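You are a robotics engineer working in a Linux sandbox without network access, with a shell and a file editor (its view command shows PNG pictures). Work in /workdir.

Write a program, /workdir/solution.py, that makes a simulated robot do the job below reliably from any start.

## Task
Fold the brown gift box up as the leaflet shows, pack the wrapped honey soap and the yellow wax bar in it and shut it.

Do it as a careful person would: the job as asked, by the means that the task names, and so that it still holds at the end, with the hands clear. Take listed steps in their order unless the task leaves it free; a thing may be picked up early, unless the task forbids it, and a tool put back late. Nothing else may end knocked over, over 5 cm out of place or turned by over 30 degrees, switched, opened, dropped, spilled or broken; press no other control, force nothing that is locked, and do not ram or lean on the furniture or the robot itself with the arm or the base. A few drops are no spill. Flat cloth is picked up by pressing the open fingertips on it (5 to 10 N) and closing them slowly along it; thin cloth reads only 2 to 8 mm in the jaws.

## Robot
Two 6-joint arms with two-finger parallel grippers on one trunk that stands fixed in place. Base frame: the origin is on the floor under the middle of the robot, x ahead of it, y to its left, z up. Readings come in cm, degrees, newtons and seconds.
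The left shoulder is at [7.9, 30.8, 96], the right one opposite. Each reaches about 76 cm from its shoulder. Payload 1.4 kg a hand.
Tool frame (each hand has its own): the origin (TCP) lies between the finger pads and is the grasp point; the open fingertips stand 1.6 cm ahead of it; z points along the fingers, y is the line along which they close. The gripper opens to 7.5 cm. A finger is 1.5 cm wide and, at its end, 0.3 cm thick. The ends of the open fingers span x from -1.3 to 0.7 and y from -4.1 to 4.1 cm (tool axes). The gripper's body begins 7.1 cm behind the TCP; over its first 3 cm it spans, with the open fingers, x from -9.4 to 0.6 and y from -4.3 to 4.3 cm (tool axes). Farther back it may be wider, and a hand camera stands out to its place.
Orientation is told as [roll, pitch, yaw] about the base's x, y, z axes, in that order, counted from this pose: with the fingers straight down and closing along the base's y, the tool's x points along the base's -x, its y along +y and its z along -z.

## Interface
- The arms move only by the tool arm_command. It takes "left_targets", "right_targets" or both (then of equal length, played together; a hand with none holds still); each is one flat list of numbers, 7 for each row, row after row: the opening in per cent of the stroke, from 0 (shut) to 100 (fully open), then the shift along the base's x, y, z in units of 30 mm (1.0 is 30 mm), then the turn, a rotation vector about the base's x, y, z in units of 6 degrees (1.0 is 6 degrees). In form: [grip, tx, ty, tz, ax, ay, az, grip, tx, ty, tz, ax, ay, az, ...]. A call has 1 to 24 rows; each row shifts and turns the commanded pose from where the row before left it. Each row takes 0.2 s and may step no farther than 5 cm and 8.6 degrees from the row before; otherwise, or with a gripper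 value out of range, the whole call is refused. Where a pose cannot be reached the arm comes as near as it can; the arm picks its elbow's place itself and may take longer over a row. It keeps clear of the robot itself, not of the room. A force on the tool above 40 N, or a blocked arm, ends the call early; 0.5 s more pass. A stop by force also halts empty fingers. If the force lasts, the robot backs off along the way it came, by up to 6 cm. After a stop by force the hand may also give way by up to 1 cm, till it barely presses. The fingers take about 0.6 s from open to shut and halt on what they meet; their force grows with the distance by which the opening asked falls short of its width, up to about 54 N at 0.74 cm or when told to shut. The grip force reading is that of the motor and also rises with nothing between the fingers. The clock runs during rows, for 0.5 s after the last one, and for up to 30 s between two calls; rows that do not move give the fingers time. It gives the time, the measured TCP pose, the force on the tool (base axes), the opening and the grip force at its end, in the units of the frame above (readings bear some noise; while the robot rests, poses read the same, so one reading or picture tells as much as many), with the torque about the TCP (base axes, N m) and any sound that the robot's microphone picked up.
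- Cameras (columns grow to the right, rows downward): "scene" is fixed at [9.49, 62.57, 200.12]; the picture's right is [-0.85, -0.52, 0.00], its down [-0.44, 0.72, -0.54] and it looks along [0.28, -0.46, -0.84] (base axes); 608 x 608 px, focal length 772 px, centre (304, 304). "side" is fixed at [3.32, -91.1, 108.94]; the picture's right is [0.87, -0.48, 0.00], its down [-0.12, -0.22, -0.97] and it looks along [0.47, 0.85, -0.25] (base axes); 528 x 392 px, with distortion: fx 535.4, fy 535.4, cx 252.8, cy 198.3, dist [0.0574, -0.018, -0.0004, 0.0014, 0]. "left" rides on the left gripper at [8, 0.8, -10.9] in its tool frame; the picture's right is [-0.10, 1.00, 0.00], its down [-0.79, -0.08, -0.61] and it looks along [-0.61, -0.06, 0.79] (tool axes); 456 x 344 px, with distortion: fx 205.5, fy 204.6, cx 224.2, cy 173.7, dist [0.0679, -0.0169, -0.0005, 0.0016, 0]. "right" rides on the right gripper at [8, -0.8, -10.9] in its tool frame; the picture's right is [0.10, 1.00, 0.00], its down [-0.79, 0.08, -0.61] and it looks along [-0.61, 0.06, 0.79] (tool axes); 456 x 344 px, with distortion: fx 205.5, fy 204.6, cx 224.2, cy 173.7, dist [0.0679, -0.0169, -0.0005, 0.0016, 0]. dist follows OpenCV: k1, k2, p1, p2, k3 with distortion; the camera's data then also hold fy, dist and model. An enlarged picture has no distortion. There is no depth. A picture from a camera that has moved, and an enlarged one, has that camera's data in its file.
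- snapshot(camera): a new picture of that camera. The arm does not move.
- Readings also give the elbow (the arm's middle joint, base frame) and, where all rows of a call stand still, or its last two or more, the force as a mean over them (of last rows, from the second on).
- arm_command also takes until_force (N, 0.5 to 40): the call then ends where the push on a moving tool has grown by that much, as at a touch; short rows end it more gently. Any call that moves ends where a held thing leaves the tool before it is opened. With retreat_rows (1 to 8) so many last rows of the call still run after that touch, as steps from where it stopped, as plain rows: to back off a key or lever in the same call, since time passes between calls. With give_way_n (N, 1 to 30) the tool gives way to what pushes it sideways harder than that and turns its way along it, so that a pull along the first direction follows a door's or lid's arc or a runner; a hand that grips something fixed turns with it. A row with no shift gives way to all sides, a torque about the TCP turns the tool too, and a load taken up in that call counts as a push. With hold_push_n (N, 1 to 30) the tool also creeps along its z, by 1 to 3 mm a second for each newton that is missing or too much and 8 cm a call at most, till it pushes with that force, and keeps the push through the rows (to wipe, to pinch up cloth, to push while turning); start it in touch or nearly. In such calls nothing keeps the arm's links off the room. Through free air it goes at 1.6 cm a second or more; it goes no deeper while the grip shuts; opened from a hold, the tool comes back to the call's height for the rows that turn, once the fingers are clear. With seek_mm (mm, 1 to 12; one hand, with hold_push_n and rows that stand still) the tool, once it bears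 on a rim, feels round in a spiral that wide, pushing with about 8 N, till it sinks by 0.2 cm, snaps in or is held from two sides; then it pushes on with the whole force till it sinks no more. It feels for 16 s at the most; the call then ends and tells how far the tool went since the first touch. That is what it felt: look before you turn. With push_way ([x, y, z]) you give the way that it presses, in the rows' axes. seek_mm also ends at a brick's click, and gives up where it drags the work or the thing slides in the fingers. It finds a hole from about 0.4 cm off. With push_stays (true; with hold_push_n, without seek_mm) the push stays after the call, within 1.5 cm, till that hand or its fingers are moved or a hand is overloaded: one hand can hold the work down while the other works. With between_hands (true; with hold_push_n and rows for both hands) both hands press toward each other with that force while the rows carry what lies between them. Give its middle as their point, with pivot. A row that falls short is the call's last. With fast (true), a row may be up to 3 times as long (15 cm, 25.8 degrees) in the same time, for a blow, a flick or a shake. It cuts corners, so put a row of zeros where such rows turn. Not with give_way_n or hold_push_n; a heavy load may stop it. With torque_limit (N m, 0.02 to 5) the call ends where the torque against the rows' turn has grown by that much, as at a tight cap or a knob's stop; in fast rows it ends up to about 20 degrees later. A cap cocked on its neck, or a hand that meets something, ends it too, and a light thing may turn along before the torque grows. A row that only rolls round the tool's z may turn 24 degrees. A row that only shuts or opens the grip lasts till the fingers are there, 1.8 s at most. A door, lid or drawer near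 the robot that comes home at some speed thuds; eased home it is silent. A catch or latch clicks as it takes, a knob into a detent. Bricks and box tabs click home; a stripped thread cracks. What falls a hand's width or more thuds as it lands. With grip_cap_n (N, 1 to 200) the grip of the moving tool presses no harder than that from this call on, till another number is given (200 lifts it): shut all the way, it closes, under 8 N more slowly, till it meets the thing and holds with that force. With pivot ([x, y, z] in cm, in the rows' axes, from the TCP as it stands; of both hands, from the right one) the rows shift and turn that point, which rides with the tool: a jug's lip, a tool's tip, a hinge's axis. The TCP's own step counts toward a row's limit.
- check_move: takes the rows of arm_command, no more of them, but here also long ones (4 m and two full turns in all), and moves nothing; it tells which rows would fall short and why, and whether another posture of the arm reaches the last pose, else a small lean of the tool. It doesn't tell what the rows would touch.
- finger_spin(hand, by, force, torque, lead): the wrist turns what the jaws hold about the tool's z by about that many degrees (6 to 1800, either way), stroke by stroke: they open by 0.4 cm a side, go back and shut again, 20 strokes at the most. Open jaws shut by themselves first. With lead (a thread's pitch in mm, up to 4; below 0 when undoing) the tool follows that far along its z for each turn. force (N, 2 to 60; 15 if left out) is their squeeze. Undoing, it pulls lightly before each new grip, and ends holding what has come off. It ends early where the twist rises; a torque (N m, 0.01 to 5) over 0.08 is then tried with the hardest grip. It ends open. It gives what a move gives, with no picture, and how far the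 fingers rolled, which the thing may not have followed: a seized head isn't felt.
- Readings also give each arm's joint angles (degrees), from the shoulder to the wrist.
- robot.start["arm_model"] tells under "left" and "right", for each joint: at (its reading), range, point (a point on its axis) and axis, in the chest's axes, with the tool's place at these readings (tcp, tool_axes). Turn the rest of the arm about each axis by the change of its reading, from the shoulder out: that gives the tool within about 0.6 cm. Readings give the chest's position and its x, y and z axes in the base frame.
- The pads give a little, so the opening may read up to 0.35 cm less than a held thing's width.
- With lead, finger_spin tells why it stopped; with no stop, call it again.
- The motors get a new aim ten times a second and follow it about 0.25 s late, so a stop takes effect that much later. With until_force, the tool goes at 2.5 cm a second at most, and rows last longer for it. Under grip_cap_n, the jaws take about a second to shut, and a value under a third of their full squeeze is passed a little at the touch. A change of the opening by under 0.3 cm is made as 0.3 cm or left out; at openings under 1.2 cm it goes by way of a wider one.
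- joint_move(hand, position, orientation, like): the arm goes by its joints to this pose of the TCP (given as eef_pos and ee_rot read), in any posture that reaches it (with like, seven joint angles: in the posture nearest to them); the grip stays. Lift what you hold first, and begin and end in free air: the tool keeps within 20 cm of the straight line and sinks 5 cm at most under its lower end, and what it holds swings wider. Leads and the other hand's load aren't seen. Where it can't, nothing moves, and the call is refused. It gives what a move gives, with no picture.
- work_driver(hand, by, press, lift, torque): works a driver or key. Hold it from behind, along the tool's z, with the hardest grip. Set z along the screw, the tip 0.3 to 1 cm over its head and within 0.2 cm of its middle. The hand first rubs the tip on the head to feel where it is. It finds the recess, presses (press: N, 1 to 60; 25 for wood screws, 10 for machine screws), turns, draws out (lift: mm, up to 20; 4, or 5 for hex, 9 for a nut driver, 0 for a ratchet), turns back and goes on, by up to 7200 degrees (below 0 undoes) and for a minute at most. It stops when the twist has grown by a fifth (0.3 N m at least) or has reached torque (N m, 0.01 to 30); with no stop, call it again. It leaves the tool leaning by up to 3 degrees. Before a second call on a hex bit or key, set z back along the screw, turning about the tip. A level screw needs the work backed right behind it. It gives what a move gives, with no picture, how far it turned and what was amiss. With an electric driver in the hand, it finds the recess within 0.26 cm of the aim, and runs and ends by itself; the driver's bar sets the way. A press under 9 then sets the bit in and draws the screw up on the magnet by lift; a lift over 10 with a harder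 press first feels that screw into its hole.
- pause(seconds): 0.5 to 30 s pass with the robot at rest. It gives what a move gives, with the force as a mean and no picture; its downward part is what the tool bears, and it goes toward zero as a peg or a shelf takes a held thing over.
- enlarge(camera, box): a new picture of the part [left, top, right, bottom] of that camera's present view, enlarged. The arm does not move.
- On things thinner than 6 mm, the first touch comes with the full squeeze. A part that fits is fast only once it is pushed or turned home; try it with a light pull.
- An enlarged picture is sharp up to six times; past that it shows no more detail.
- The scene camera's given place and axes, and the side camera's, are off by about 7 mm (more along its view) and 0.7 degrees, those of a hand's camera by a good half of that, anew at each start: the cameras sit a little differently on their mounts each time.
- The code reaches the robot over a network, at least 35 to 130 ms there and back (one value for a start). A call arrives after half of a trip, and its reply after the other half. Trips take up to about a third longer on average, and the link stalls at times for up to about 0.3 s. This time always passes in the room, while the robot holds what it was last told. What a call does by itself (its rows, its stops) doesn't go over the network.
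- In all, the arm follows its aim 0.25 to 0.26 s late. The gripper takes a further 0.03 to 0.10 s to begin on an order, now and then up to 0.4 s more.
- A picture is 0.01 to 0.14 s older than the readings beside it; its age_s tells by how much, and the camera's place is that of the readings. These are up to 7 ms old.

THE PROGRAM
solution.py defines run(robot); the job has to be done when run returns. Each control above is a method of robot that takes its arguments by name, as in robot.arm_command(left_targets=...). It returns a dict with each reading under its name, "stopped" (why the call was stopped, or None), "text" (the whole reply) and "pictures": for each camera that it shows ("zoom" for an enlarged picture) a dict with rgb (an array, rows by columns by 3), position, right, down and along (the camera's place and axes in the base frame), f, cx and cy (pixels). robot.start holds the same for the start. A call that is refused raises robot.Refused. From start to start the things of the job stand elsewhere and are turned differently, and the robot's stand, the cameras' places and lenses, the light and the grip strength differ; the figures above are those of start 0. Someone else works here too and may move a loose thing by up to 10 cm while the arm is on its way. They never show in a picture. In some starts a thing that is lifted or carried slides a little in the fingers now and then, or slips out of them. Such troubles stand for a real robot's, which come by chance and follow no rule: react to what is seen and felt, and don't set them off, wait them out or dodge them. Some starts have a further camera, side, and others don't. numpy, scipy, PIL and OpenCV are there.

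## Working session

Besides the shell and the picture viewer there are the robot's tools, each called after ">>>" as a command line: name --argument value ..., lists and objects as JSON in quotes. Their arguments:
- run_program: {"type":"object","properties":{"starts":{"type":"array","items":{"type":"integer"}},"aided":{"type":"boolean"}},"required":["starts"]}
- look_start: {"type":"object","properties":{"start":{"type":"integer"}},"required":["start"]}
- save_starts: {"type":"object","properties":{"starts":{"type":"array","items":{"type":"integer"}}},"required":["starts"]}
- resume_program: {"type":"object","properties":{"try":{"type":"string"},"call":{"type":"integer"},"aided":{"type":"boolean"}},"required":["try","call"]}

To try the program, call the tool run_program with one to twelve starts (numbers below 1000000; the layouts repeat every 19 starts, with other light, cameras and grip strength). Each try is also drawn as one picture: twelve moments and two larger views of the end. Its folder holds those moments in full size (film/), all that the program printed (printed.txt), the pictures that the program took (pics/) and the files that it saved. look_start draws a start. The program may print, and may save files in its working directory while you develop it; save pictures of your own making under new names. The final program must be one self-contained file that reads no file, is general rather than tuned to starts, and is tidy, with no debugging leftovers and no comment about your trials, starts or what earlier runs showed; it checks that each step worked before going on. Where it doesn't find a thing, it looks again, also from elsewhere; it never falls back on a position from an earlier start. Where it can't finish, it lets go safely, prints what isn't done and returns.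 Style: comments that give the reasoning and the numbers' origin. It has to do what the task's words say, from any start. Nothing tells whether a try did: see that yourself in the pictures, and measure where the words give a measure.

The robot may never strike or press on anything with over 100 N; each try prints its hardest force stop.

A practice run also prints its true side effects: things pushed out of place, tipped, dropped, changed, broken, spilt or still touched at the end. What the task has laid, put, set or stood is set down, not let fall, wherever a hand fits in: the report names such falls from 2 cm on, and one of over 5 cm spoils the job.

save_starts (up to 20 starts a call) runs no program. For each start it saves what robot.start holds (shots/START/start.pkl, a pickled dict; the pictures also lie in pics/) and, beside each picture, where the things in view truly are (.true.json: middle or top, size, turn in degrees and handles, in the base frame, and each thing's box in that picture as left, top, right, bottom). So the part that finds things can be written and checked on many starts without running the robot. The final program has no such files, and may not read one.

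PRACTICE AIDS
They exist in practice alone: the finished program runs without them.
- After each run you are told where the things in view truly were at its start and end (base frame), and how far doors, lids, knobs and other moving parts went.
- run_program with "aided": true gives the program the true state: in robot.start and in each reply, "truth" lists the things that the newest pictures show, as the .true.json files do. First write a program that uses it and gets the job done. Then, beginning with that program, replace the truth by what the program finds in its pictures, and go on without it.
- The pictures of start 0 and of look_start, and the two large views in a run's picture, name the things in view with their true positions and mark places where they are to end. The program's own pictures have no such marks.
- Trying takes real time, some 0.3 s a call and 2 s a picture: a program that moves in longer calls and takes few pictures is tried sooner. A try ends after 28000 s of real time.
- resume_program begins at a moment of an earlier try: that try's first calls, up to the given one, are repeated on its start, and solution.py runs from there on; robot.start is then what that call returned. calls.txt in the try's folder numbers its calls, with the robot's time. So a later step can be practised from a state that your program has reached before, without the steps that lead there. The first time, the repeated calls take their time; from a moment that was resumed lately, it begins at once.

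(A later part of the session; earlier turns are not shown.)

```bash
cd /workdir && cat fin/40_vision.py fin/50_survey.py
```

```text
# ======================================================================================
# Seeing. The card is found by laying its model's outline onto the edges in pictures.
# ======================================================================================

# Colour is taken as (log R/G, log R/B), which hardly changes with the light's strength.
# Against the green cloth the card reads (0.34, 0.44), the pale wall and the leaflet about
# (0.2, 0.2), the soap's wrapper (0.3, 0.6) and the wax (0.5, 1.3).
CARD_TINT = np.array([0.34, 0.44])

Outline = namedtuple("Outline", "panel point out free")


class Picture:
    """An undistorted picture, where it was taken from, and what its pixels look like."""

    def __init__(self, camera, data, locate, errors):
        self.camera, self.f, self.centre = camera, data["f"], np.array([data["cx"], data["cy"]])
        self.locate, self.eye, self.slope = locate, locate(errors), None
        self.rgb, self.truth, self.n = data["rgb"], data.get("truth"), DEV.n  #DEV
        # A little blur and a floor of 6 grey levels keep the grain out of dark parts.
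        logs = np.log(cv2.GaussianBlur(data["rgb"].astype(np.float32), (0, 0), 0.7) + 6)
        self.tint = logs[..., :1] - logs[..., 1:]
        self.light, self.glare = logs[..., 1], logs[..., 0] > np.log(248)
        self.clear = np.ones(self.light.shape, np.uint8)    # 0 where the robot is in the way

    def cloth_tint(self):
        """The cloth's colour. Cloth and card fill most of the table before the robot, so look
        for two common colours that differ as these two do."""
        spots = block(np.arange(24, 60), np.arange(-40, 40), (TABLE,))
        spots = spots[(self.sample(self.clear, spots) > 0.99) & (self.sample(self.light, spots) > 4)]
        tints = np.stack([self.sample(self.tint[..., i], spots) for i in (0, 1)], axis=1)

        def near(red):
            return tints[np.abs(tints[:, 0] - red) < 0.06]

        red = max(np.arange(-0.6, 0.2, 0.02),
                  key=lambda r: len(near(r)) ** 0.5 + 0.8 * len(near(r + CARD_TINT[0])) ** 0.5)
        return np.median(np.r_[near(red), near(red + CARD_TINT[0]) - CARD_TINT], axis=0)

    def balance(self, cloth):
        """Take out the camera's colour cast; card is then > 0, anything else < 0."""
        self.tint = self.tint - cloth.astype(np.float32)
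        # Where red is at the top of its range, it is truly higher. Cloth is never that bright.
        self.tint += (self.glare * np.maximum(0.3 - self.tint[..., 0], 0))[..., None]
        self.card = np.clip(((self.tint - (0.17, 0.3)) / 0.1).min(axis=2), -1, 1)

    def pixels(self, points):
        local = (points - self.eye[:3, 3]) @ self.eye[:3, :3]
        return self.centre - 0.5 + self.f * local[..., :2] / np.maximum(local[..., 2:], 0.01)

    def sample(self, image, points):
        """The image's values where it shows these points; 0 outside the picture."""
        pixels = self.pixels(points)
        return map_coordinates(image, [pixels[..., 1], pixels[..., 0]], order=1, output=float)

    def hide(self, points):
        """Mark a convex part of the robot as in the way."""
        points = points[(points - self.eye[:3, 3]) @ self.eye[:3, 2] > 1]
        if len(points) > 2:
            cv2.fillConvexPoly(self.clear, cv2.convexHull(self.pixels(points).astype(np.int32)), 0)

    def outline(self, frames, whole=False):
        """The card's visible contour: free (nothing of it behind) or in front of itself."""
        eye, rotations = self.eye[:3, 3], frames[RIM_PANEL, :3, :3]
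        point = np.einsum("nij,nj->ni", rotations, RIM_POINT) + frames[RIM_PANEL, :3, 3]
        outward, face = np.einsum("nij,nj->ni", rotations, RIM_OUT), rotations[:, :, 2]
        along, ray = np.cross(face, outward), point - eye
        out = unit(np.cross(ray, along))
        out *= np.sign((out * outward).sum(axis=1))[:, None]
        # Of the cut edge's two sides, the one that lies farther out makes the contour.
        point = point + face * CARD / 2 * np.sign((out * face).sum(axis=1))[:, None]
        keep = (whole | (self.sample(self.clear, point) > 0.99)) & (norm(np.cross(unit(ray), along)) > 0.3)
        ray, past = ray[keep], (point + 0.25 * out)[keep] - eye
        hidden_by = (1 - first_hit(frames, eye, ray)) * norm(ray)
        behind = first_hit(frames, eye, past)
        # Card beyond a crease lies in much the same plane; that makes no contour.
        drop = ((np.minimum(behind, 9)[:, None] * past - ray) * face[keep]).sum(axis=1)
        free = np.isinf(behind)
        seen = (hidden_by < 0.4) & (free | (((behind - 1) * norm(ray) > 1.2) & (np.abs(drop) > 0.5)))
        keep[keep] = seen
        return Outline(RIM_PANEL[keep], point[keep], out[keep], free[seen])

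    def crossings(self, outline, reach):
        """How far out of each contour point the nearest fitting edge lies (inf: none)."""
        step = max(0.05, reach / 25)
        wide = max(1, round(0.2 / step))
        count = int(reach / step) + wide + 1
        offsets = np.arange(-count, count + 1) * step
        points = outline.point[:, None] + offsets[:, None] * outline.out[:, None]
        card, light, clear = (self.sample(image, points)
                              for image in (self.card, self.light, self.clear))

        def beside(values, by):
            return values[:, wide + by:values.shape[1] - wide - 1 + by]

        # A free edge is where card colour ends.
        inner, outer = beside(card, 0), beside(card, 1)
        ends = ((inner > 0) & (outer <= 0) & (beside(card, -wide) > 0)
                & (beside(card, wide + 1) < -0.3))
        # Card before card shows only as a step in brightness, of 15 % at least.
        jump = np.abs(beside(light, wide) - beside(light, 1 - wide))
        steps = ((jump > 0.15) & (jump >= np.roll(jump, 1, axis=1))
                 & (jump > np.roll(jump, -1, axis=1)) & (beside(card, wide + 1) > 0))
        free = outline.free[:, None]
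        where = offsets[wide:-wide - 1] + step * np.where(
            free, inner / np.maximum(inner - outer, 1e-6), 0.5)
        found = np.where(free, ends, steps) & (beside(clear, -wide) * beside(clear, wide + 1) > 0.99)
        where = np.where(found, where, np.inf)
        return where[np.arange(len(where)), np.abs(where).argmin(axis=1)]

    def agreement(self, shape):
        """For each contour point: its panel, whether it is free, whether an edge is there."""
        outline = self.outline(panel_frames(shape))
        return outline.panel, outline.free, np.abs(self.crossings(outline, 0.35)) < 0.35

    def equations(self, shape, reach, ignored):
        """Misses between model and picture (cm), their weights, and how they change with the
        shape and with a nudge of the camera."""
        frames = panel_frames(shape)
        outline = self.outline(frames)
        miss = self.crossings(outline, reach)
        found = np.isfinite(miss) & ~ignored[outline.panel]
        point, out = outline.point[found], outline.out[found]

        def turning(centre):
            return np.radians(np.cross(point - centre, out))

        by_fold = np.stack([turning(apply(frame, panel.point)) @ (frame[:3, :3] @ panel.axis)
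                            for frame, panel in zip(frames, PANELS.values())], axis=1)
        by_shape = np.c_[out[:, :2], turning(np.r_[shape[:2], 0])[:, 2],
                         by_fold * CARRIED_BY[outline.panel[found]]]
        by_camera = -np.c_[out, turning(self.eye[:3, 3])]
        return miss[found], np.where(outline.free[found], 1, 0.3), by_shape, by_camera


def slopes(function, at):
    """How a vector changes with each of its function's arguments."""
    return np.stack([(function(at + step) - function(at)) / 0.01 for step in 0.01 * np.eye(len(at))],
                    axis=1)


def slide_outline(pictures, shape, reach, turn, step):
    """The shape, shifted and turned on a grid to where its outline best parts card from cloth."""
    shifts = block(*[np.arange(-reach, reach + 0.1, step)] * 2, (0,))
    turns = np.arange(-turn, turn + 0.1, 3 * step)
    scores, middle = np.zeros((len(turns), len(shifts))), np.r_[shape[:2], 0]
    for picture in pictures:
        outline = picture.outline(panel_frames(shape), whole=True)
        point, out = (a[outline.free][::3] for a in (outline.point, outline.out))
        for score, deg in zip(scores, turns):
            inner, outer = (picture.sample(picture.card * picture.clear, shifts[:, None]
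                                           + apply(about(middle, Z, deg), point + by * out))
                            for by in (-0.7 * step, 0.7 * step))
            score += (inner - outer).sum(axis=1)
    i, j = np.unravel_index(scores.argmax(), scores.shape)
    return np.r_[shape[:2] + shifts[j, :2], shape[2] + turns[i], shape[3:]]


class Eyes:
    """A Kalman filter over the card's shape and the errors of both arms and the scene camera.
    While the card lies flat it is the target on which all of these are measured."""

    SHAPE = slice(0, 20)
    ERRORS = {"scene": slice(20, 26), "left": slice(26, 48), "right": slice(48, 70)}
    NO_PANEL = np.zeros(len(PANELS), bool)

    def __init__(self, hands):
        self.hands, self.cloth, self.sway = hands, {}, 0
        self.calibrating, self.floor, self.pictures = True, [], []
        self.cameras = hands.robot.start["pictures"]
        # The blank lies flat somewhere within the arms' reach.
        self.mean = np.r_[42, np.zeros(25), ARM_ERRORS, ARM_ERRORS]
        self.covariance = np.diag(np.r_[30, 30, 180, [0.05] * 17, [0.8] * 6, ARM_SPREAD, ARM_SPREAD] ** 2)

    @property
    def shape(self):
        return self.mean[self.SHAPE]

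    @property
    def box(self):
        return on_table(*self.mean[:3])

    def angle(self, name):
        return self.mean[3 + INDEX[name]]

    def expect(self, box):
        self.mean[:3] = box[0, 3], box[1, 3], yaw_of(box)

    def expect_angles(self, angles):
        for name, angle in angles.items():
            self.mean[3 + INDEX[name]] = angle

    def lock(self, angles):
        """These creases can move no more."""
        self.expect_angles(angles)
        for name in angles:
            i = 3 + INDEX[name]
            self.covariance[i] = self.covariance[:, i] = self.sway[i - 3] = 0
            self.covariance[i, i] = 0.01

    def ignore_floor(self, edge):
        """The wooden floor before the table's near edge has the card's colour."""
        self.floor = [block(edge - np.arange(0, 60, 3), np.arange(-90, 91, 3), (TABLE,))]

    def robot_parts(self, camera):
        """Convex parts that cover the robot as far as it can stand in this camera's view."""
        cube = block(*[(-4, 4)] * 3)
        parts = [block((-15, 14), (-50, 50), (84, 91))] if camera == "scene" else []
        for arm in self.hands.arms:
            tool, hand = self.hands.where(arm), hand_parts(self.hands.gap(arm))
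            if arm.name == camera:
                parts += [apply(tool, part) for part in hand[:3]]
                continue
            bones = np.r_[arm.chain(arm.read_joints(self.hands.reading))[1][1:5], [apply(tool, (-4.4, 0, -11))]]
            parts += [apply(tool, part) for part in hand]
            parts += [np.r_[a + cube, b + cube] for a, b in zip(bones, bones[1:])]
        return parts

    def shoot(self, camera, middle=None, half=30):
        """Take a picture; the scene camera is zoomed to half cm around a middle. Enlarged
        pictures come without distortion, so the hands' cameras are 'enlarged' in full."""
        known = self.cameras[camera]
        size = np.array(known["rgb"].shape[1::-1])
        if camera == "scene":
            middle = apply(self.box, (0, 4, 4)) if middle is None else middle
            local = apply(inverse(camera_pose(known)), middle)
            centre = np.array([known["cx"], known["cy"]]) + known["f"] * local[:2] / local[2]
            radius = min(half * known["f"] / local[2], size.min() / 2)
            corner = np.clip(centre - radius, 0, size - 2 * radius)
            frame = np.r_[corner, corner + 2 * radius]

            def locate(errors):
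                return nudged(camera_pose(known), errors)
        else:
            arm, frame = getattr(self.hands, camera), np.r_[0, 0, size]
            tool = arm.locator(self.hands.reading)

            def locate(errors):
                return tool(errors) @ nudged(arm.camera, errors[12:18])

        reply = self.hands.call("enlarge", camera=camera, box=[int(n) for n in frame])
        reply["pictures"]["zoom"]["truth"] = reply.get("truth")  #DEV
        picture = Picture(camera, reply["pictures"]["zoom"], locate, self.mean[self.ERRORS[camera]])
        for part in self.robot_parts(camera) + self.floor:
            picture.hide(part)
        if camera not in self.cloth:
            self.cloth[camera] = picture.cloth_tint()
        picture.balance(self.cloth[camera])
        return picture

    def accept(self, mean, covariance):
        self.mean, self.covariance = mean, covariance
        for arm in self.hands.arms:
            arm.errors = mean[self.ERRORS[arm.name]]
            arm.aim = arm.aim._replace(pose=arm.model(arm.aim.joints, arm.errors))

    def fit(self, pictures, shape, reaches, covariance, ignored=NO_PANEL):
        """The filter's update, begun from a shape; each round looks for edges less far (cm).
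        Each picture also gets six unknowns of its own for the joints' play."""
        count = len(self.mean)
        prior = np.r_[self.mean, np.zeros(6 * len(pictures))]
        play = np.concatenate([PLAY / (20 if p.camera == "scene" else 1) for p in pictures])
        known = np.diag(np.r_[np.zeros(count), play ** -2])
        known[:count, :count] = np.linalg.inv(covariance)
        state = np.r_[shape, prior[len(shape):]]
        links = []
        for i, picture in enumerate(pictures):
            columns = self.ERRORS[picture.camera]
            link = np.zeros((columns.stop - columns.start, len(state)))
            link[:, columns], link[:6, count + 6 * i:count + 6 * i + 6] = np.eye(len(link)), np.eye(6)
            links.append(link)
            if picture.slope is None:
                picture.slope = slopes(lambda e: difference(picture.locate(e), picture.eye), link @ state)
        for reach in reaches:
            rows = []
            for picture, link in zip(pictures, links):
                picture.eye = picture.locate(link @ state)
                miss, weight, by_shape, by_camera = picture.equations(state[self.SHAPE], reach, ignored)
                slope = by_camera @ picture.slope @ link
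                slope[:, self.SHAPE] = by_shape
                rows.append((miss, weight, slope))
            miss, weight, slope = map(np.concatenate, zip(*rows))
            step = np.zeros(len(state))
            for _ in range(4):      # weigh down the edges that belong to something else
                trust = weight / (1 + ((slope @ step - miss) / (0.35 * reach)) ** 2) ** 2
                trust /= (0.1 + 0.3 * reach) ** 2
                information = known + slope.T @ (slope * trust[:, None])
                step = np.linalg.solve(information, slope.T @ (trust * miss) + known @ (prior - state))
            state = state + step
        for picture, link in zip(pictures, links):
            picture.eye = picture.locate(link @ state)
        return state[:count], np.linalg.inv(information)[:count, :count]

    @staticmethod
    def merit(pictures, shape, ignored=NO_PANEL):
        """Contour points that lie on edges count for a shape, the others against it."""
        panel, free, found = map(np.concatenate, zip(*(p.agreement(shape) for p in pictures)))
        return np.sum(np.where(free, 1, 0.5) * (found - 0.45) * ~ignored[panel])

    def scan(self, pictures, shape, folds):
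        """Try each crease through its range, leaving out the panels that hang on later ones."""
        loose = [INDEX[name] for name in folds]
        for name, (low, high) in folds.items():
            index = loose.pop(0)
            later = CARRIED_BY[:, loose].any(axis=1)
            # Steps that move the farthest edge by about half a centimetre.
            angles = np.arange(low, high + 1, {"back": 1.5, "floor": 1.5, "lid": 2}.get(name, 4))
            trials = np.tile(shape, (len(angles), 1))
            trials[:, 3 + index] = angles
            shape = max(trials, key=lambda trial: self.merit(pictures, trial, later))
        return shape

    def absorb(self, pictures, moved=0.5, folds=None):
        """Update the card's shape from pictures, after it may have moved by about so many cm
        and the creases in folds may have gone to any angle within their (low, high).
        Tells whether the model fits them; if not, nothing is changed."""
        folds = folds or {}
        loose = [INDEX[name] for name in folds]
        ignored = CARRIED_BY[:, loose].any(axis=1)
        fits = []
        for search in (None, (12, 36, 1.5), (27, 180, 3))[2 * (moved > 20):]:
            shape, slack = self.shape.copy(), np.zeros(len(self.mean))
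            slack[:3] = np.array([1, 1, 3]) * (search[0] if search else moved)
            slack[self.SHAPE][3:] = self.sway
            slack[self.SHAPE][3:][loose] = 40
            covariance = self.covariance + np.diag(slack ** 2)
            for name, (low, high) in folds.items():
                shape[3 + INDEX[name]] = np.clip(self.angle(name), low, high)
            if search:
                shape = slide_outline(pictures, shape, *search)
            reaches = (3.5, 3, 2.5, 2, 1.5, 1, 0.7)[0 if search or self.calibrating or moved > 1 else 3:]
            placed = self.fit(pictures, shape, reaches, covariance, ignored)[0][self.SHAPE]
            # Two guesses at the creases: as the scan has them, and as they were expected.
            for guess, first in [(self.scan(pictures, placed, folds), ())] + [(shape, reaches)] * bool(folds):
                mean, spread = self.fit(pictures, guess, first + (1, 0.7, 0.5, 0.35, 0.3), covariance)
                _, free, found = map(np.concatenate, zip(*(p.agreement(mean[self.SHAPE]) for p in pictures)))
                fits.append((self.merit(pictures, mean[self.SHAPE]), found[free], mean, spread,
                             [p.eye for p in pictures]))
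            _, found, mean, covariance, eyes = max(fits, key=lambda fit: fit[0])
            for picture, eye in zip(pictures, eyes):
                picture.eye = eye
            dev_fit(self, pictures, mean, covariance, found, folds)  #DEV
            if len(found) < 50:     # too little of the card is in view to tell
                return False
            if found.mean() > 0.8:  # a right fit has some 90 % of the free contour on edges
                break
        if found.mean() > 0.6:
            self.accept(mean, covariance)
        return found.mean() > 0.6

    def glance(self, moved=0.5, folds=None):
        """Measure the card anew from where the hands are, if enough of it is to be seen."""
        self.pictures = [self.shoot(camera) for camera in ("left", "right", "scene")]
        return self.absorb(self.pictures, moved, folds)

    def look(self, moved=0.5, folds=None):
        if not self.glance(moved, folds):
            raise Trouble("the box is not to be seen as expected")

    def measure_fingertips(self, arm, pictures):
        """Tie a hand's camera to its open fingertips. They are what stays dark in all of its
        pictures; their ends lie at x = 0.6, y = +-3.9, z = 1.55 in the tool frame."""
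        view = pictures[0]
        light = np.percentile([p.light for p in pictures], 70, axis=0)
        columns = self.ERRORS[arm.name]

        def expected(errors):
            local = apply(inverse(nudged(arm.camera, errors[12:18])), block((0.6,), (-3.9, 3.9), (1.55,)))
            return (view.centre - 0.5 + view.f * local[:, :2] / local[:, 2:]).ravel()

        seen = []
        for x, y in expected(self.mean[columns]).reshape(2, 2).astype(int):
            window = light[y - 14:y + 22, x - 14:x + 15]
            dark = window < np.log(np.exp([np.percentile(window, 5), np.median(window[:5])]).mean())
            top = np.argmax(dark.sum(axis=1) >= 2)
            seen += [x - 14 + np.nonzero(dark[top:top + 4])[1].mean(), y - 14 + top - 0.5]
        slope = np.zeros((4, len(self.mean)))
        slope[:, columns] = slopes(expected, self.mean[columns])
        miss = seen - expected(self.mean[columns])
        spread = np.linalg.inv(slope @ self.covariance @ slope.T + 0.7 ** 2 * np.eye(4))   # 0.7 px of error
        log("tips", arm.name, miss, miss @ spread @ miss)  #DEV
        if miss @ spread @ miss < 25:
            gain = self.covariance @ slope.T @ spread
            self.accept(self.mean + gain @ miss, self.covariance - gain @ slope @ self.covariance)

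    def begin_folding(self):
        """A folded box is a worse target than the flat blank: keep the errors as they are now,
        and let creases sway by a few degrees from one look to the next."""
        self.covariance = np.diag(np.r_[np.ones(20), np.full(50, 1e-6)])
        self.calibrating, self.sway = False, np.r_[0.3, np.full(len(PANELS) - 1, 4.0)]


# ======================================================================================
# The survey: measure the arms' errors on the flat blank and map the table.
# ======================================================================================

# Poses of the left hand, mirrored for the right: the fingertips' x, y and height, the lean
# toward its own side, the lean back toward the robot, and the fins' turn from straight ahead
# toward the middle. They differ enough in every joint to tell the errors apart.
ASIDE = (34, 36, 19, 25, 0, 25)
SURVEY = ((34, 14, 17, 10, 10, 45), (36, 5, 14, 20, 0, 0), (33, 3, 12, 5, -5, -40),
          (42, 0, 13, 12, 30, 0), (41, 10, 12, 50, 5, -10), (38, 18, 11, 64, 0, 5),
          (34, 16, 13, 35, 0, 60), (32, 10, 14, 15, 10, 95), (44, 18, 15, 25, 30, 30),
          (33, 36, 17, 0, 0, 70), (45, 32, 19, 5, 25, 0))
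# From these the hand sees its own side of the table and stays clear of a box that stands up.
SIDE_VIEWS = ((27, 34, 19, 0, -15, 0), (42, 36, 19, 0, 15, 0), (36, 24, 19, 15, 0, 10),
              (30, 28, 19, 0, 0, 90))


def leaning(arm, side=0, back=0, turn=0):
    return rot(X, -arm.side * side) @ rot(Y, -back) @ rot(Z, -arm.side * turn) @ DOWN


def hand_pose(arm, x, y, height, *lean):
    return tool_at(np.array([x, arm.side * y, TABLE + height]), leaning(arm, *lean))


def park(hands, *arms):
    """Out of the scene camera's way, with the hand's camera on the middle of the table."""
    for arm in arms:
        hands.travel(arm, To(hand_pose(arm, *ASIDE), OPEN, ZERO, TIP))
        if arm.stopped:
            log("recount", arm.name, hands.lag(arm))  #DEV
            if norm(hands.lag(arm)) > 0.3:
                arm.recount(hands.reading)
            arm.stopped = False


def survey(hands, eyes, moved):
    """Find the flat blank, calibrate on it, and return the pictures that were taken."""
    pictures = []
    park(hands, *hands.arms)
    for arm in hands.arms:
        pictures.append(eyes.shoot("scene", np.array([45, 0, TABLE]), 60))
        own = []
        for place in SURVEY:
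            hands.travel(arm, hand_pose(arm, *place))
            own.append(eyes.shoot(arm.name))
        used = 0
        for picture in pictures[-1:] + own:
            if eyes.absorb([picture], moved):
                moved, used = 0.01, used + 1
        if used < 6:
            raise Trouble("the flat blank was not found")
        eyes.measure_fingertips(arm, own)
        pictures += own
        park(hands, arm)
    pictures.append(eyes.shoot("scene"))
    eyes.absorb(pictures[-1:], moved)
    for picture in pictures:
        picture.eye = picture.locate(eyes.mean[eyes.ERRORS[picture.camera]])
    return pictures
```

```bash
cd /workdir && cat fin/60_walls.py fin/65_sides.py
```

```text
# ======================================================================================
# The front and back walls. A crease springs back to about 0.6 of the angle at which it
# was held for some 20 s, so every panel that is to stand by itself is folded well over.
# ======================================================================================

class Crease:
    """A frame on the table at a crease: e points out over the flap, w up, and t along the
    crease, away from the robot. The fingers close across the crease."""

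    def __init__(self, box, origin, out):
        self.origin, self.e = apply(box, (*origin, 0)), box[:3, :3] @ (*out, 0)
        along = np.cross(Z, self.e)
        self.t = along * np.sign(along[0])
        self.sense = np.sign(np.cross(self.t, self.e)[2])

    def pad(self, gap):
        """The end of the outer finger's pad; with a negative gap, of the inner finger's."""
        return TIP + self.sense * gap / 2 * Y

    def pose(self, e, w, lean, t=0, gap=0, back=0, swing=0):
        """That pad at a place. The hand leans outward and back, and swings toward the robot."""
        rotation = (rot(Z, swing * self.sense) @ axes(-sin(lean) * self.e - cos(lean) * Z, -self.t)
                    @ rot(Y, -back))
        return tool_at(self.origin + e * self.e + w * Z + t * self.t, rotation, self.pad(gap))

    def arc(self, angle, radius, lean, t=0):
        return self.pose(*polar((0, CARD / 2), angle, radius), lean, t)

    def inward(self, angle):
        """The way in which a flap at this angle is pushed to fold it further."""
        return cos(angle) * Z - sin(angle) * self.e

    def pushing(self, angle, radius, lean, moment, t=0):
        """The fingertip on a flap's outer face, bearing a moment (N cm) of its crease."""
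        inward, force = self.inward(angle), moment / radius
        # The fingers give 0.03 cm per N, and a leaning finger touches with its flank.
        clear = CARD / 2 + 0.3 * abs(cos(angle - 90 + lean)) - 0.03 * force
        return To(shifted(self.arc(angle, radius, lean, t), -clear * inward), 0, force * inward, TIP)


def back_crease(job):
    return Crease(job.eyes.box, (0, WALL), (0, 1))


def front_crease(job):
    return Crease(job.eyes.box, (0, -WALL), (0, -1))


def lid_and_front_arms(job):
    """While the lid points to one side: the arm on that side, and the other."""
    return job.hands.arms[::1 if job.eyes.box[1, 1] > 0 else -1]


def hold_down(hands, arm, at_height, force):
    """Set the shut fingertip on the card, slowly enough not to strike it, and press."""
    hands.travel(arm, To(at_height(8), 0, ZERO, TIP), at_height(1.2), step=2.5)
    hands.move(arm, at_height(CARD + 0.1), To(force=-6 * Z), step=0.4)
    hands.move(arm, To(force=-force * Z))


def let_go(hands, arm):
    """Ease off where the fingers are, which may be a little off where they were aimed."""
    arm.bias = np.zeros(6)
    hands.move(arm, To(hands.where(arm), force=arm.aim.force * (0, 0, 0.5)), To(force=ZERO))


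def hold_and_ease_off(hands, arm, crease, moment, t=0):
    """Keep a wall at 141 degrees till its crease has set, then follow it as it springs back."""
    hands.wait(25)
    arm.bias = np.zeros(6)
    hands.move(arm, *[crease.pushing(angle, 5, 52, moment * max(0, angle - 81) / 59, t)
                      for angle in np.linspace(140, 63, 6)], step=0.8)


def bend_tuck(job, tilt):
    """Flat card offers no hold from below. So one finger presses on the lid while the other
    squeezes the tuck's edge, and the hand tilts; that leaves room for a finger under it."""
    hands, arm = job.hands, lid_and_front_arms(job)[0]
    crease = Crease(job.eyes.box, (0, TUCK), (0, 1))

    def at(w, lean, gap=OPEN):
        return crease.pose(TUCK_END - TUCK + 0.4 - OPEN, w, lean, gap=-gap)

    # A lean of 3 degrees sets the outer finger on the cloth, one card lower than the inner.
    hands.travel(arm, To(at(7, 3), OPEN, ZERO, crease.pad(-OPEN)), at(1, 3), step=2.5)
    hands.settle(arm)
    hands.move(arm, at(CARD, 3), To(force=-6 * Z), step=0.4)
    hands.move(arm, To(force=-18 * Z))
    hands.move(arm, *[To(gap=gap) for gap in (7.1, 6.7, 6.3, 5.5, 0, 0, 0)], grip_cap_n=14)
    gap = hands.gap(arm)
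    log("tuck gap", gap)  #DEV
    hands.move(arm, To(at(CARD, -tilt, gap + 0.4), point=crease.pad(-gap)), turn=4)
    hands.move(arm, To(gap=OPEN, force=-6 * Z), To(force=ZERO), To(), grip_cap_n=200)
    hands.move(arm, at(1, -tilt), at(6, -tilt), step=2)
    hands.travel(arm, crease.pose(13, 9, 35))
    job.eyes.look(folds={"tuck": (0, 40)})


def fold_back_wall(job):
    """Lift back wall, lid and tuck as one, and fold the wall over while the floor is held."""
    hands, eyes = job.hands, job.eyes
    if eyes.angle("back") < 10:
        place_blank(job, job.first_place, leeway=2)
    arm, holder = lid_and_front_arms(job)
    for tilt in (22, 30, 30, 30, 30):
        if eyes.angle("tuck") + eyes.angle("lid") + 4 * eyes.angle("back") < 12:
            bend_tuck(job, tilt)
    crease, length = back_crease(job), TUCK_END - WALL
    # A leaning finger that presses much harder than this digs into the card.
    hold_down(hands, holder, lambda w: crease.pose(-9.2, w, -54), 14)
    # The finger hovers: sliding on the cloth, it would stick and jump.
    hands.travel(arm, To(crease.pose(length + 1.2, 5, 45), 0, ZERO, TIP), crease.pose(length + 1.2, 1.3, 45))
    hands.move(arm, crease.pose(length + 1.2, 0.5, 45), step=0.4)
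    hands.settle(arm, 2)
    hands.move(arm, crease.pose(length - 0.3, 0.5, 45),
               To(crease.pose(length - 1.3, 0.65, 45), force=-1.5 * crease.e), step=0.4)
    hands.move(arm, *[To(crease.arc(angle, radius, lean), force=1.3 * crease.inward(angle))
                      for angle, radius, lean in ((8, 20.5, 55), (20, 19.8, 62), (35, 19.5, 62),
                                                  (50, 19.5, 62), (65, 19.5, 62), (80, 19, 62))], step=1.2)
    eyes.expect_angles({"back": 70, "lid": 12})
    if eyes.glance(folds={"back": (0, 100)}) and eyes.angle("back") < 50:
        raise Trouble("the finger did not get under the lid")
    # Down to the wall itself, so that only its own crease bends.
    hands.move(arm, *[crease.pushing(78, radius, 62, 22) for radius in (15, 10, 7, 5)], step=1)
    hands.push_along(arm, [crease.pushing(angle, 5, lean, moment) for angle, lean, moment in (
        (85, 60, 22), (95, 60, 22), (107, 55, 22), (118, 50, 22), (128, 45, 22), (135, 40, 22),
        (139, 40, 26), (142, 40, 32), (144, 40, 37), (145, 40, 39))])
    peek(job, "b140")  #DEV
    hold_and_ease_off(hands, arm, crease, 22)
    hands.move(arm, To(crease.pose(9, 9, 50), force=ZERO), crease.pose(16, 12, 40))
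    let_go(hands, holder)
    hands.move(holder, crease.pose(-10.4, 3, -54), crease.pose(-20, 8, -45))
    park(hands, arm, holder)
    eyes.expect_angles({"back": 82, "lid": 0})
    eyes.look(folds={"back": (0, 110)})


def fold_front_wall(job):
    """Tip the box back by its lid, put a finger under the front wall, and fold that over."""
    hands, eyes = job.hands, job.eyes
    holder, arm = lid_and_front_arms(job)
    back, front, t = back_crease(job), front_crease(job), -1.8
    # The spot on the tuck's inner face, 2 cm under its edge.
    spot = apply(panel_frames(eyes.shape)[INDEX["tuck"]], (0, TUCK_END - 2, CARD + 0.15)) - back.origin
    angle, radius = np.degrees(np.arctan2(spot[2], spot @ back.e)), norm(spot)
    # The crease gives way down to about 75 degrees before the floor leaves the table.
    tipping = 13 + max(0, eyes.angle("back") - 75)
    e, w = polar((0, 0), angle + 12, radius)
    hands.travel(holder, To(back.pose(e + 12, 26, 25), 0, ZERO, TIP), back.pose(e, 26, 20), back.pose(e, w, 20))
    hands.move(holder, back.arc(angle, radius, 20), back.arc(angle - tipping, radius, 20), step=0.5)
    hands.travel(arm, To(front.pose(10, 6, 50, t), 0, ZERO, TIP))
    eyes.expect_angles({"floor": 8, "back": 70})
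    if eyes.glance(folds={"floor": (0, 25), "back": (45, 95)}) and eyes.angle("floor") < 4.5:
        raise Trouble("the box did not tip")
    front = front_crease(job)
    hands.move(arm, front.pose(8.5, 3, 50, t), front.pose(8, 0.9, 50, t), step=1.5)
    hands.move(arm, front.pose(5, 0.9, 50, t), step=0.6)
    hands.move(holder, back.arc(angle + 2, radius, 20), step=0.6)
    hands.move(holder, back.pose(-2, 17, 15, 2.2))
    # The two fingers keep 4 cm apart along the crease, to pass each other.
    back = back_crease(job)
    hold_down(hands, holder, lambda w: back.pose(0.3 * w - 4.8, w, 18, 2.2), 20)
    hands.push_along(arm, [front.pushing(angle, 5, 52, moment, t) for angle, moment in (
        (20, 24), (35, 18), (50, 18), (65, 18), (80, 18), (95, 18), (110, 18), (125, 18), (132, 18),
        (136, 19), (139, 20), (141, 24))])
    peek(job, "f140")  #DEV
    hold_and_ease_off(hands, arm, front, 17, t)
    hands.move(arm, To(front.pose(7, 8, 45), force=ZERO))
    let_go(hands, holder)
    hands.move(holder, back.pose(-4, 8, 15, 2.2), back.pose(-6, 14, 10))
    park(hands, arm)
    eyes.expect_angles({"floor": 0, "front": 82})
    eyes.look(folds={"front": (0, 110), "back": (45, 110)})


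def slide_box(job, arm, grasp):
    """With the front wall in the jaws, slide the box to its second place."""
    way = route(job.table, job.eyes.box, job.place, BASE_RIM)[0]
    job.hands.move(arm, *[shifted(m @ grasp, 0.3 * Z) for m in way], step=1.5, turn=5)
    job.hands.settle(arm, 2)
    job.eyes.expect(job.place)


def pinch(hands, arm, force):
    """Shut the jaws on one layer of card."""
    if not 0.05 < hands.grip(arm, 0, force) < 0.6:
        raise Trouble("the fingers missed the card")


def turn_box(job):
    """Only the hand on the lid's side has enough turn left in its wrist for this."""
    hands, eyes, arm = job.hands, job.eyes, lid_and_front_arms(job)[0]
    if abs(wrap(yaw_of(eyes.box) - yaw_of(job.place))) < 25:
        return put_back(job)
    over = front_crease(job).pose(3.5 * cos(eyes.angle("front")), 3.5, 0, 3)
    hands.travel(arm, To(shifted(over, 6.5 * Z), 4, ZERO, TIP), over, step=1.5)
    pinch(hands, arm, 20)
    slide_box(job, arm, inverse(eyes.box) @ over)
    hands.grip(arm, 4)
    hands.travel(arm, shifted(arm.aim.pose, 9 * Z))
    park(hands, arm)
    eyes.look(moved=2, folds={"front": (55, 110), "back": (45, 110)})


# ======================================================================================
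# Ears and side walls. The lid now points away from the robot, and each hand works on the
# flaps of its own side while the other holds the box.
# ======================================================================================

def side_crease(job, arm):
    return Crease(job.eyes.box, (-arm.side * SIDE, 0), (-arm.side, 0))


def loose_walls(job):
    """The first finished side holds both walls upright."""
    return {} if job.locked else {"front": (55, 110), "back": (45, 110)}


def fold_ear(job, arm, wall):
    """Push an ear in from outside, low down where the wall is stiff, and on into the box."""
    hands, crease = job.hands, side_crease(job, arm)
    way, lean = (1, 62) if wall == "back" else (-1, 58)

    def at(e, depth, w=1.9):
        return crease.pose(e, w, lean, way * (WALL + 0.13 - depth), swing=swing)

    # At the front, the hand's camera comes near the robot; less swing keeps it off.
    outside = -2 - 4 * cos(job.eyes.angle(wall))
    for swing in (30,) if wall == "back" else (10, 5, 0, -5):
        approach = [at(10, 2, 6), at(7.5, 0), at(6.5, outside), at(3, outside)]
        if hands.can_follow(arm, approach, lean=10):
            break
    log("ear swing", swing)  #DEV
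    hands.travel(arm, To(approach[0], 0, ZERO, TIP), *approach[1:], step=2)
    # The path ends with the ear at about 135 degrees; the push turns with the ear.
    hands.push_along(arm, [
        To(at(e, depth), force=-force * (way * cos(angle) * crease.t + sin(angle) * crease.e))
        for e, depth, angle, force in ((3, 0, 0, 1.5), (3, 1.5, 20, 2), (2, 2.9, 45, 2), (0, 3.1, 80, 2.3),
                                       (-2, 3.1, 100, 2.3), (-3.3, 3.1, 110, 2.3))])
    hands.wait(20)
    arm.bias = np.zeros(6)
    hands.move(arm, To(at(0, 3.1), force=ZERO), at(4, 3.1), at(8, 3, 4), step=1)
    hands.move(arm, at(10, 3, 9))
    ear = f"{arm.name} {wall} ear"
    job.eyes.expect_angles({ear: 85})
    job.eyes.look(folds={**loose_walls(job), ear: (0, 110)})


def fold_ears(job, arm):
    hands, holder = job.hands, job.hands.other(arm)
    put_back(job)
    crease = side_crease(job, holder)

    def at(w, e=-6.5):
        return crease.pose(e + 0.4 * w, w, 22, -2.6, back=8)

    hands.travel(holder, To(at(12, 1), 0, ZERO, TIP))
    hold_down(hands, holder, at, 16)
    for wall in ("front", "back"):
        if job.eyes.angle(f"{arm.name} {wall} ear") < 68:
            fold_ear(job, arm, wall)
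    let_go(hands, holder)
    hands.move(holder, at(9, -7.5), at(12, 1))
    park(hands, arm, holder)
    job.eyes.look(folds=loose_walls(job))


def front_grasp(arm, wall):
    """In the box's frame: the hand on its own half of the front wall, holding it at an angle."""
    out = -arm.side * X
    return tool_at(4.4 * out + (0, -WALL - 3.6 * cos(wall), 3.7),
                   rot(X, 90 - wall) @ axes(-sin(25) * out - cos(25) * Z, out))


def out_of_place(job, leeway=1):
    miss = difference(job.place, job.eyes.box)
    return norm(miss[:3]) > 1.2 * leeway or abs(miss[5]) > 3 * leeway


def take_front_wall(job, arm):
    """Pinch the front wall, and put the box back if it has shifted. Returns the hand's pose."""
    hands, eyes = job.hands, job.eyes
    grasp = front_grasp(arm, 90 if job.locked else 87)
    seen = eyes.box @ shifted(grasp, -1.8 * cos(eyes.angle("front")) * Y)
    hands.travel(arm, To(shifted(seen, 7 * Z), 4, ZERO, TIP), step=2.5)
    hands.move(arm, seen, step=1.5)
    hands.settle(arm)
    hands.move(arm, To(eyes.box @ grasp, 2))
    pinch(hands, arm, 200)
    if out_of_place(job):
        slide_box(job, arm, grasp)
        hands.travel(arm, eyes.box @ grasp)
        eyes.look(moved=1.5, folds=loose_walls(job))
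    return arm.aim.pose


def leave_front_wall(hands, arm):
    hands.move(arm, To(force=ZERO))
    hands.grip(arm, 4)
    hands.travel(arm, arm.aim.pose @ pose(position=-9 * Z), step=1.5)
    park(hands, arm)


def put_back(job):
    """Before work for which the front wall is not taken anyway: put a shifted box back."""
    if out_of_place(job, 1.7):
        arm = job.hands.left if job.eyes.box[1, 3] > 0 else job.hands.right
        take_front_wall(job, arm)
        leave_front_wall(job.hands, arm)
        job.eyes.look(moved=1.5, folds=loose_walls(job))


def tipped(box, deg):
    """The motion that tips the box about its back edge, raising the front."""
    return about(apply(box, (0, WALL + 0.1, 0)), -box[:3, 0], deg)


def raise_side(job, arm, grasp):
    """The holder tips the box, so that a finger gets under the side flap and can lift it."""
    hands, eyes, holder = job.hands, job.eyes, job.hands.other(arm)
    crease, outer = side_crease(job, arm), arm.name + " outer"

    def at(e, w):
        return crease.pose(e, w, 50, -3.2)

    hands.move(holder, tipped(eyes.box, 12) @ grasp, step=0.5, turn=3)
    hands.travel(arm, To(at(16, 5), 0, ZERO, TIP), step=2.5)
    hands.move(arm, at(15.5, 0.8), step=1.5)
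    hands.move(arm, at(12, 0.8), step=0.8)
    hands.move(holder, grasp, To(force=-12 * Z), step=0.5, turn=3)
    eyes.expect_angles({outer: 4})
    eyes.glance(moved=1, folds={**loose_walls(job), outer: (0, 20)})
    crease = side_crease(job, arm)
    hands.push_along(arm, [To(at(*polar((0, 0.1), angle, 11.2)), force=1.3 * crease.inward(angle))
                           for angle in (15, 35, 55, 75, 90)])
    arm.bias = np.zeros(6)
    hands.move(arm, *[To(at(*polar((0, 0.1), angle, 11.2)), force=ZERO) for angle in (70, 50, 35)],
               at(15, 6), at(15, 13), step=1.5)
    eyes.expect_angles({outer: 38})
    eyes.look(folds={**loose_walls(job), outer: (0, 80)})
    if eyes.angle(outer) < 20:
        raise Trouble("the finger did not get under the side flap")


def behind_wing(job, arm, e, angle):
    """The fingertip behind the flat wing, for a back wall at this angle."""
    t, w = polar((WALL + 0.8, 0), angle, 12.5)
    return side_crease(job, arm).pose(e, w, 62, t, swing=10)


def push_back_wall(job, arm, angle):
    """Friction in the crease keeps the back wall anywhere from 63 to 85 degrees. Unless it is
    near the top of that, its ears stand too high for the side walls to be rolled over them."""
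    at, low = partial(behind_wing, job, arm), min(job.eyes.angle("back") - 12, 66)
    job.hands.travel(arm, To(at(14, 75), 0, ZERO, TIP), at(9, low), at(2.8, low), step=2)
    job.hands.move(arm, at(2.8, 70), at(2.8, 80), at(2.8, angle), step=0.7)


def leave_back_wall(job, arm):
    job.hands.move(arm, behind_wing(job, arm, 2.8, 75), behind_wing(job, arm, 8, 75), step=1)
    job.hands.move(arm, side_crease(job, arm).pose(16, 12, 50, -3))
    job.eyes.expect_angles({"back": 84})


def over_side(crease, e, w, lean=50, gap=0):
    """The inner finger's pad at a place; with a negative gap, the outer finger's.
    Leaning back as the hand comes upright keeps the wrist off the lid."""
    return crease.pose(e, w, lean, -3, -gap, back=18 * max(0, 1 - lean / 50))


def roll_side(job, arm):
    """Stand the side flap up and roll its inner wall over the ears, with the open hand astride
    the wall; then squeeze the two walls together."""
    hands, eyes, crease = job.hands, job.eyes, side_crease(job, arm)
    at = partial(over_side, crease)

    def rolled(angle, radius, lean, gap=None, clear=0):
        """The inner finger on the inner wall at this angle to the table; where no gap is given,
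        the outer finger stays just clear of the outer wall."""
        e, w = polar(polar((0, HEIGHT + CARD / 2), min(angle - 20, 160), 0.68), angle, radius)
        e, w = e + CARD / 2 * sin(angle) + 0.3 * (angle < 180), w - CARD / 2 * cos(angle)
        gap, push = gap or clear - e, 3.5 * crease.inward(angle)
        return To(at(e, w, lean, gap), gap, push if angle <= 200 else push * Z, crease.pad(-gap))

    def stood_up(angle, radius, lean, gap, force=0):
        """The outer finger on the outer wall, the inner finger over what is bent already."""
        return To(at(*polar((0.2, 0), angle, radius), lean, -gap), gap, force * crease.inward(angle),
                  crease.pad(gap))

    under = min(eyes.angle(arm.name + " outer") - 6, 60)
    if eyes.angle(arm.name + " top") + eyes.angle(arm.name + " inner") < 45:
        hands.travel(arm, To(at(16, 12), 0, ZERO, TIP), at(15, 5, 58), at(*polar((0, 0), under, 10.5), 58), step=2)
        hands.push_along(arm, [To(at(*polar((0, 0.1), angle, 11)), force=1.1 * crease.inward(angle))
                               for angle in (max(55, under + 8), 75, 90, 98)])
        hands.push_along(arm, [rolled(120, 4.5, 40, 2), rolled(140, 4.5, 28, 4), rolled(160, 4.3, 14, 6),
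                               rolled(180, 4.2, 4, 6.2)])
        hands.push_along(arm, [rolled(195, 4.1, 0, clear=1)])
    else:       # it has been rolled before, and has sprung back
        hands.travel(arm, stood_up(40, 18, 55, OPEN), stood_up(25, 11, 58, OPEN), stood_up(under - 4, 5.3, 58, OPEN),
                     step=1.5)
        hands.push_along(arm, [stood_up(angle, 5.3, lean, gap, 3) for angle, lean, gap in (
            (62, 50, 7), (75, 42, 6.5), (86, 30, 6), (88, 14, 5.2))], each=1, gain=0.5)
    hands.push_along(arm, [rolled(angle, radius, 0, clear=clear) for angle, radius, clear in (
        (210, 4, 0.6), (225, 3.9, 0.3), (240, 3.9, 0.14), (252, 4, 0.14))], each=1)
    peek(job, "die")  #DEV
    # The finished wall is 0.96 thick. The tabs rub on the floor and get there in jerks.
    hands.move(arm, To(at(-0.82, 2.6, 0, 0.96), 1.6, ZERO, crease.pad(-0.96)))
    for _ in range(4):
        gap = hands.grip(arm, 0)
        log("die gap", gap)  #DEV
        if gap < 1.02:
            break
        hands.grip(arm, gap + 0.6)
    if not 0.6 < gap < 1.2:
        raise Trouble("the inner wall is not between the fingers")


def seat_tabs(job, arm, clicks):
    """With the doubled wall in the jaws, stroke it down till both tabs have clicked. The grip
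    is light, so that the fingers slide on the outer wall and draw the inner one along."""
    hands = job.hands
    hands.grip(arm, 1.6)
    hands.move(arm, over_side(side_crease(job, arm), -0.82, 3.4, 0, 0.96), step=1)
    hands.grip(arm, 0)
    hands.grip(arm, 0, 8)       # eased off from a hard grip; closing lightly often overshoots
    for _ in range(3):
        hands.move(arm, To(force=-21 * Z), To())
        log("seat", hands.gap(arm), hands.reading[arm.name + "_grip_force"], hands.lag(arm))  #DEV
        if hands.clicks < clicks: peek(job, "seat")  #DEV
        sunk = max(0, hands.lag(arm)[2])
        hands.move(arm, To(shifted(arm.aim.pose, -sunk * Z), force=ZERO))
        if hands.clicks >= clicks:
            break


def leave_side(job, arm):
    """High enough to clear the inner wall, should that spring back."""
    job.hands.grip(arm, 3)
    job.hands.travel(arm, over_side(side_crease(job, arm), -1.8, 12, 0, 3), step=1)
    park(job.hands, arm)


def side_folds(job, arm):
    """The top is too narrow to be measured; the inner wall's angle takes up its error."""
    return {**loose_walls(job), arm.name + " outer": (0, 95), arm.name + " top": (0, 0),
            arm.name + " inner": (0, 180)}


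def fold_side(job, arm):
    hands, eyes, holder = job.hands, job.eyes, job.hands.other(arm)
    outer, top, inner = (f"{arm.name} {name}" for name in ("outer", "top", "inner"))
    clicks = 2 * len(job.locked) + 2        # one for each tab
    if eyes.angle(outer) < 83:
        grasp = take_front_wall(job, holder)
        if eyes.angle(outer) < 20:
            raise_side(job, arm, grasp)
        else:
            hands.move(holder, To(force=-12 * Z))
        if eyes.angle("back") < 81:
            push_back_wall(job, arm, 93)
            leave_back_wall(job, arm)
            eyes.look(folds=loose_walls(job))
        roll_side(job, arm)
    else:       # the tabs have caught in their slots, but are not home
        take_front_wall(job, holder)
        crease = side_crease(job, arm)
        hands.travel(arm, To(over_side(crease, -1.8, 10, 0, 3), 3, ZERO, crease.pad(-0.96)))
        hands.move(arm, over_side(crease, -1.8, 3.4, 0, 3), step=1.5)
        hands.settle(arm)
    seat_tabs(job, arm, clicks)
    if hands.clicks < clicks and not job.locked:
        # The back ear holds the wall's top up, and gives way only if its own wall is righted.
        leave_front_wall(hands, holder)
        push_back_wall(job, holder, 97)
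        seat_tabs(job, arm, clicks)
        leave_back_wall(job, holder)
        leave_side(job, arm)
        park(hands, holder)
    else:
        leave_side(job, arm)
        leave_front_wall(hands, holder)
    eyes.expect_angles({outer: 90, top: 80, inner: 100})
    eyes.look(moved=1.5, folds=side_folds(job, arm) if hands.clicks < clicks else loose_walls(job))
    if hands.clicks >= clicks:
        job.locked.append(arm)
        eyes.lock({outer: 90, top: 84, inner: 96, f"{arm.name} front ear": 90, f"{arm.name} back ear": 90})
        eyes.look(folds={"front": (85, 91), "back": (80, 91)})
```

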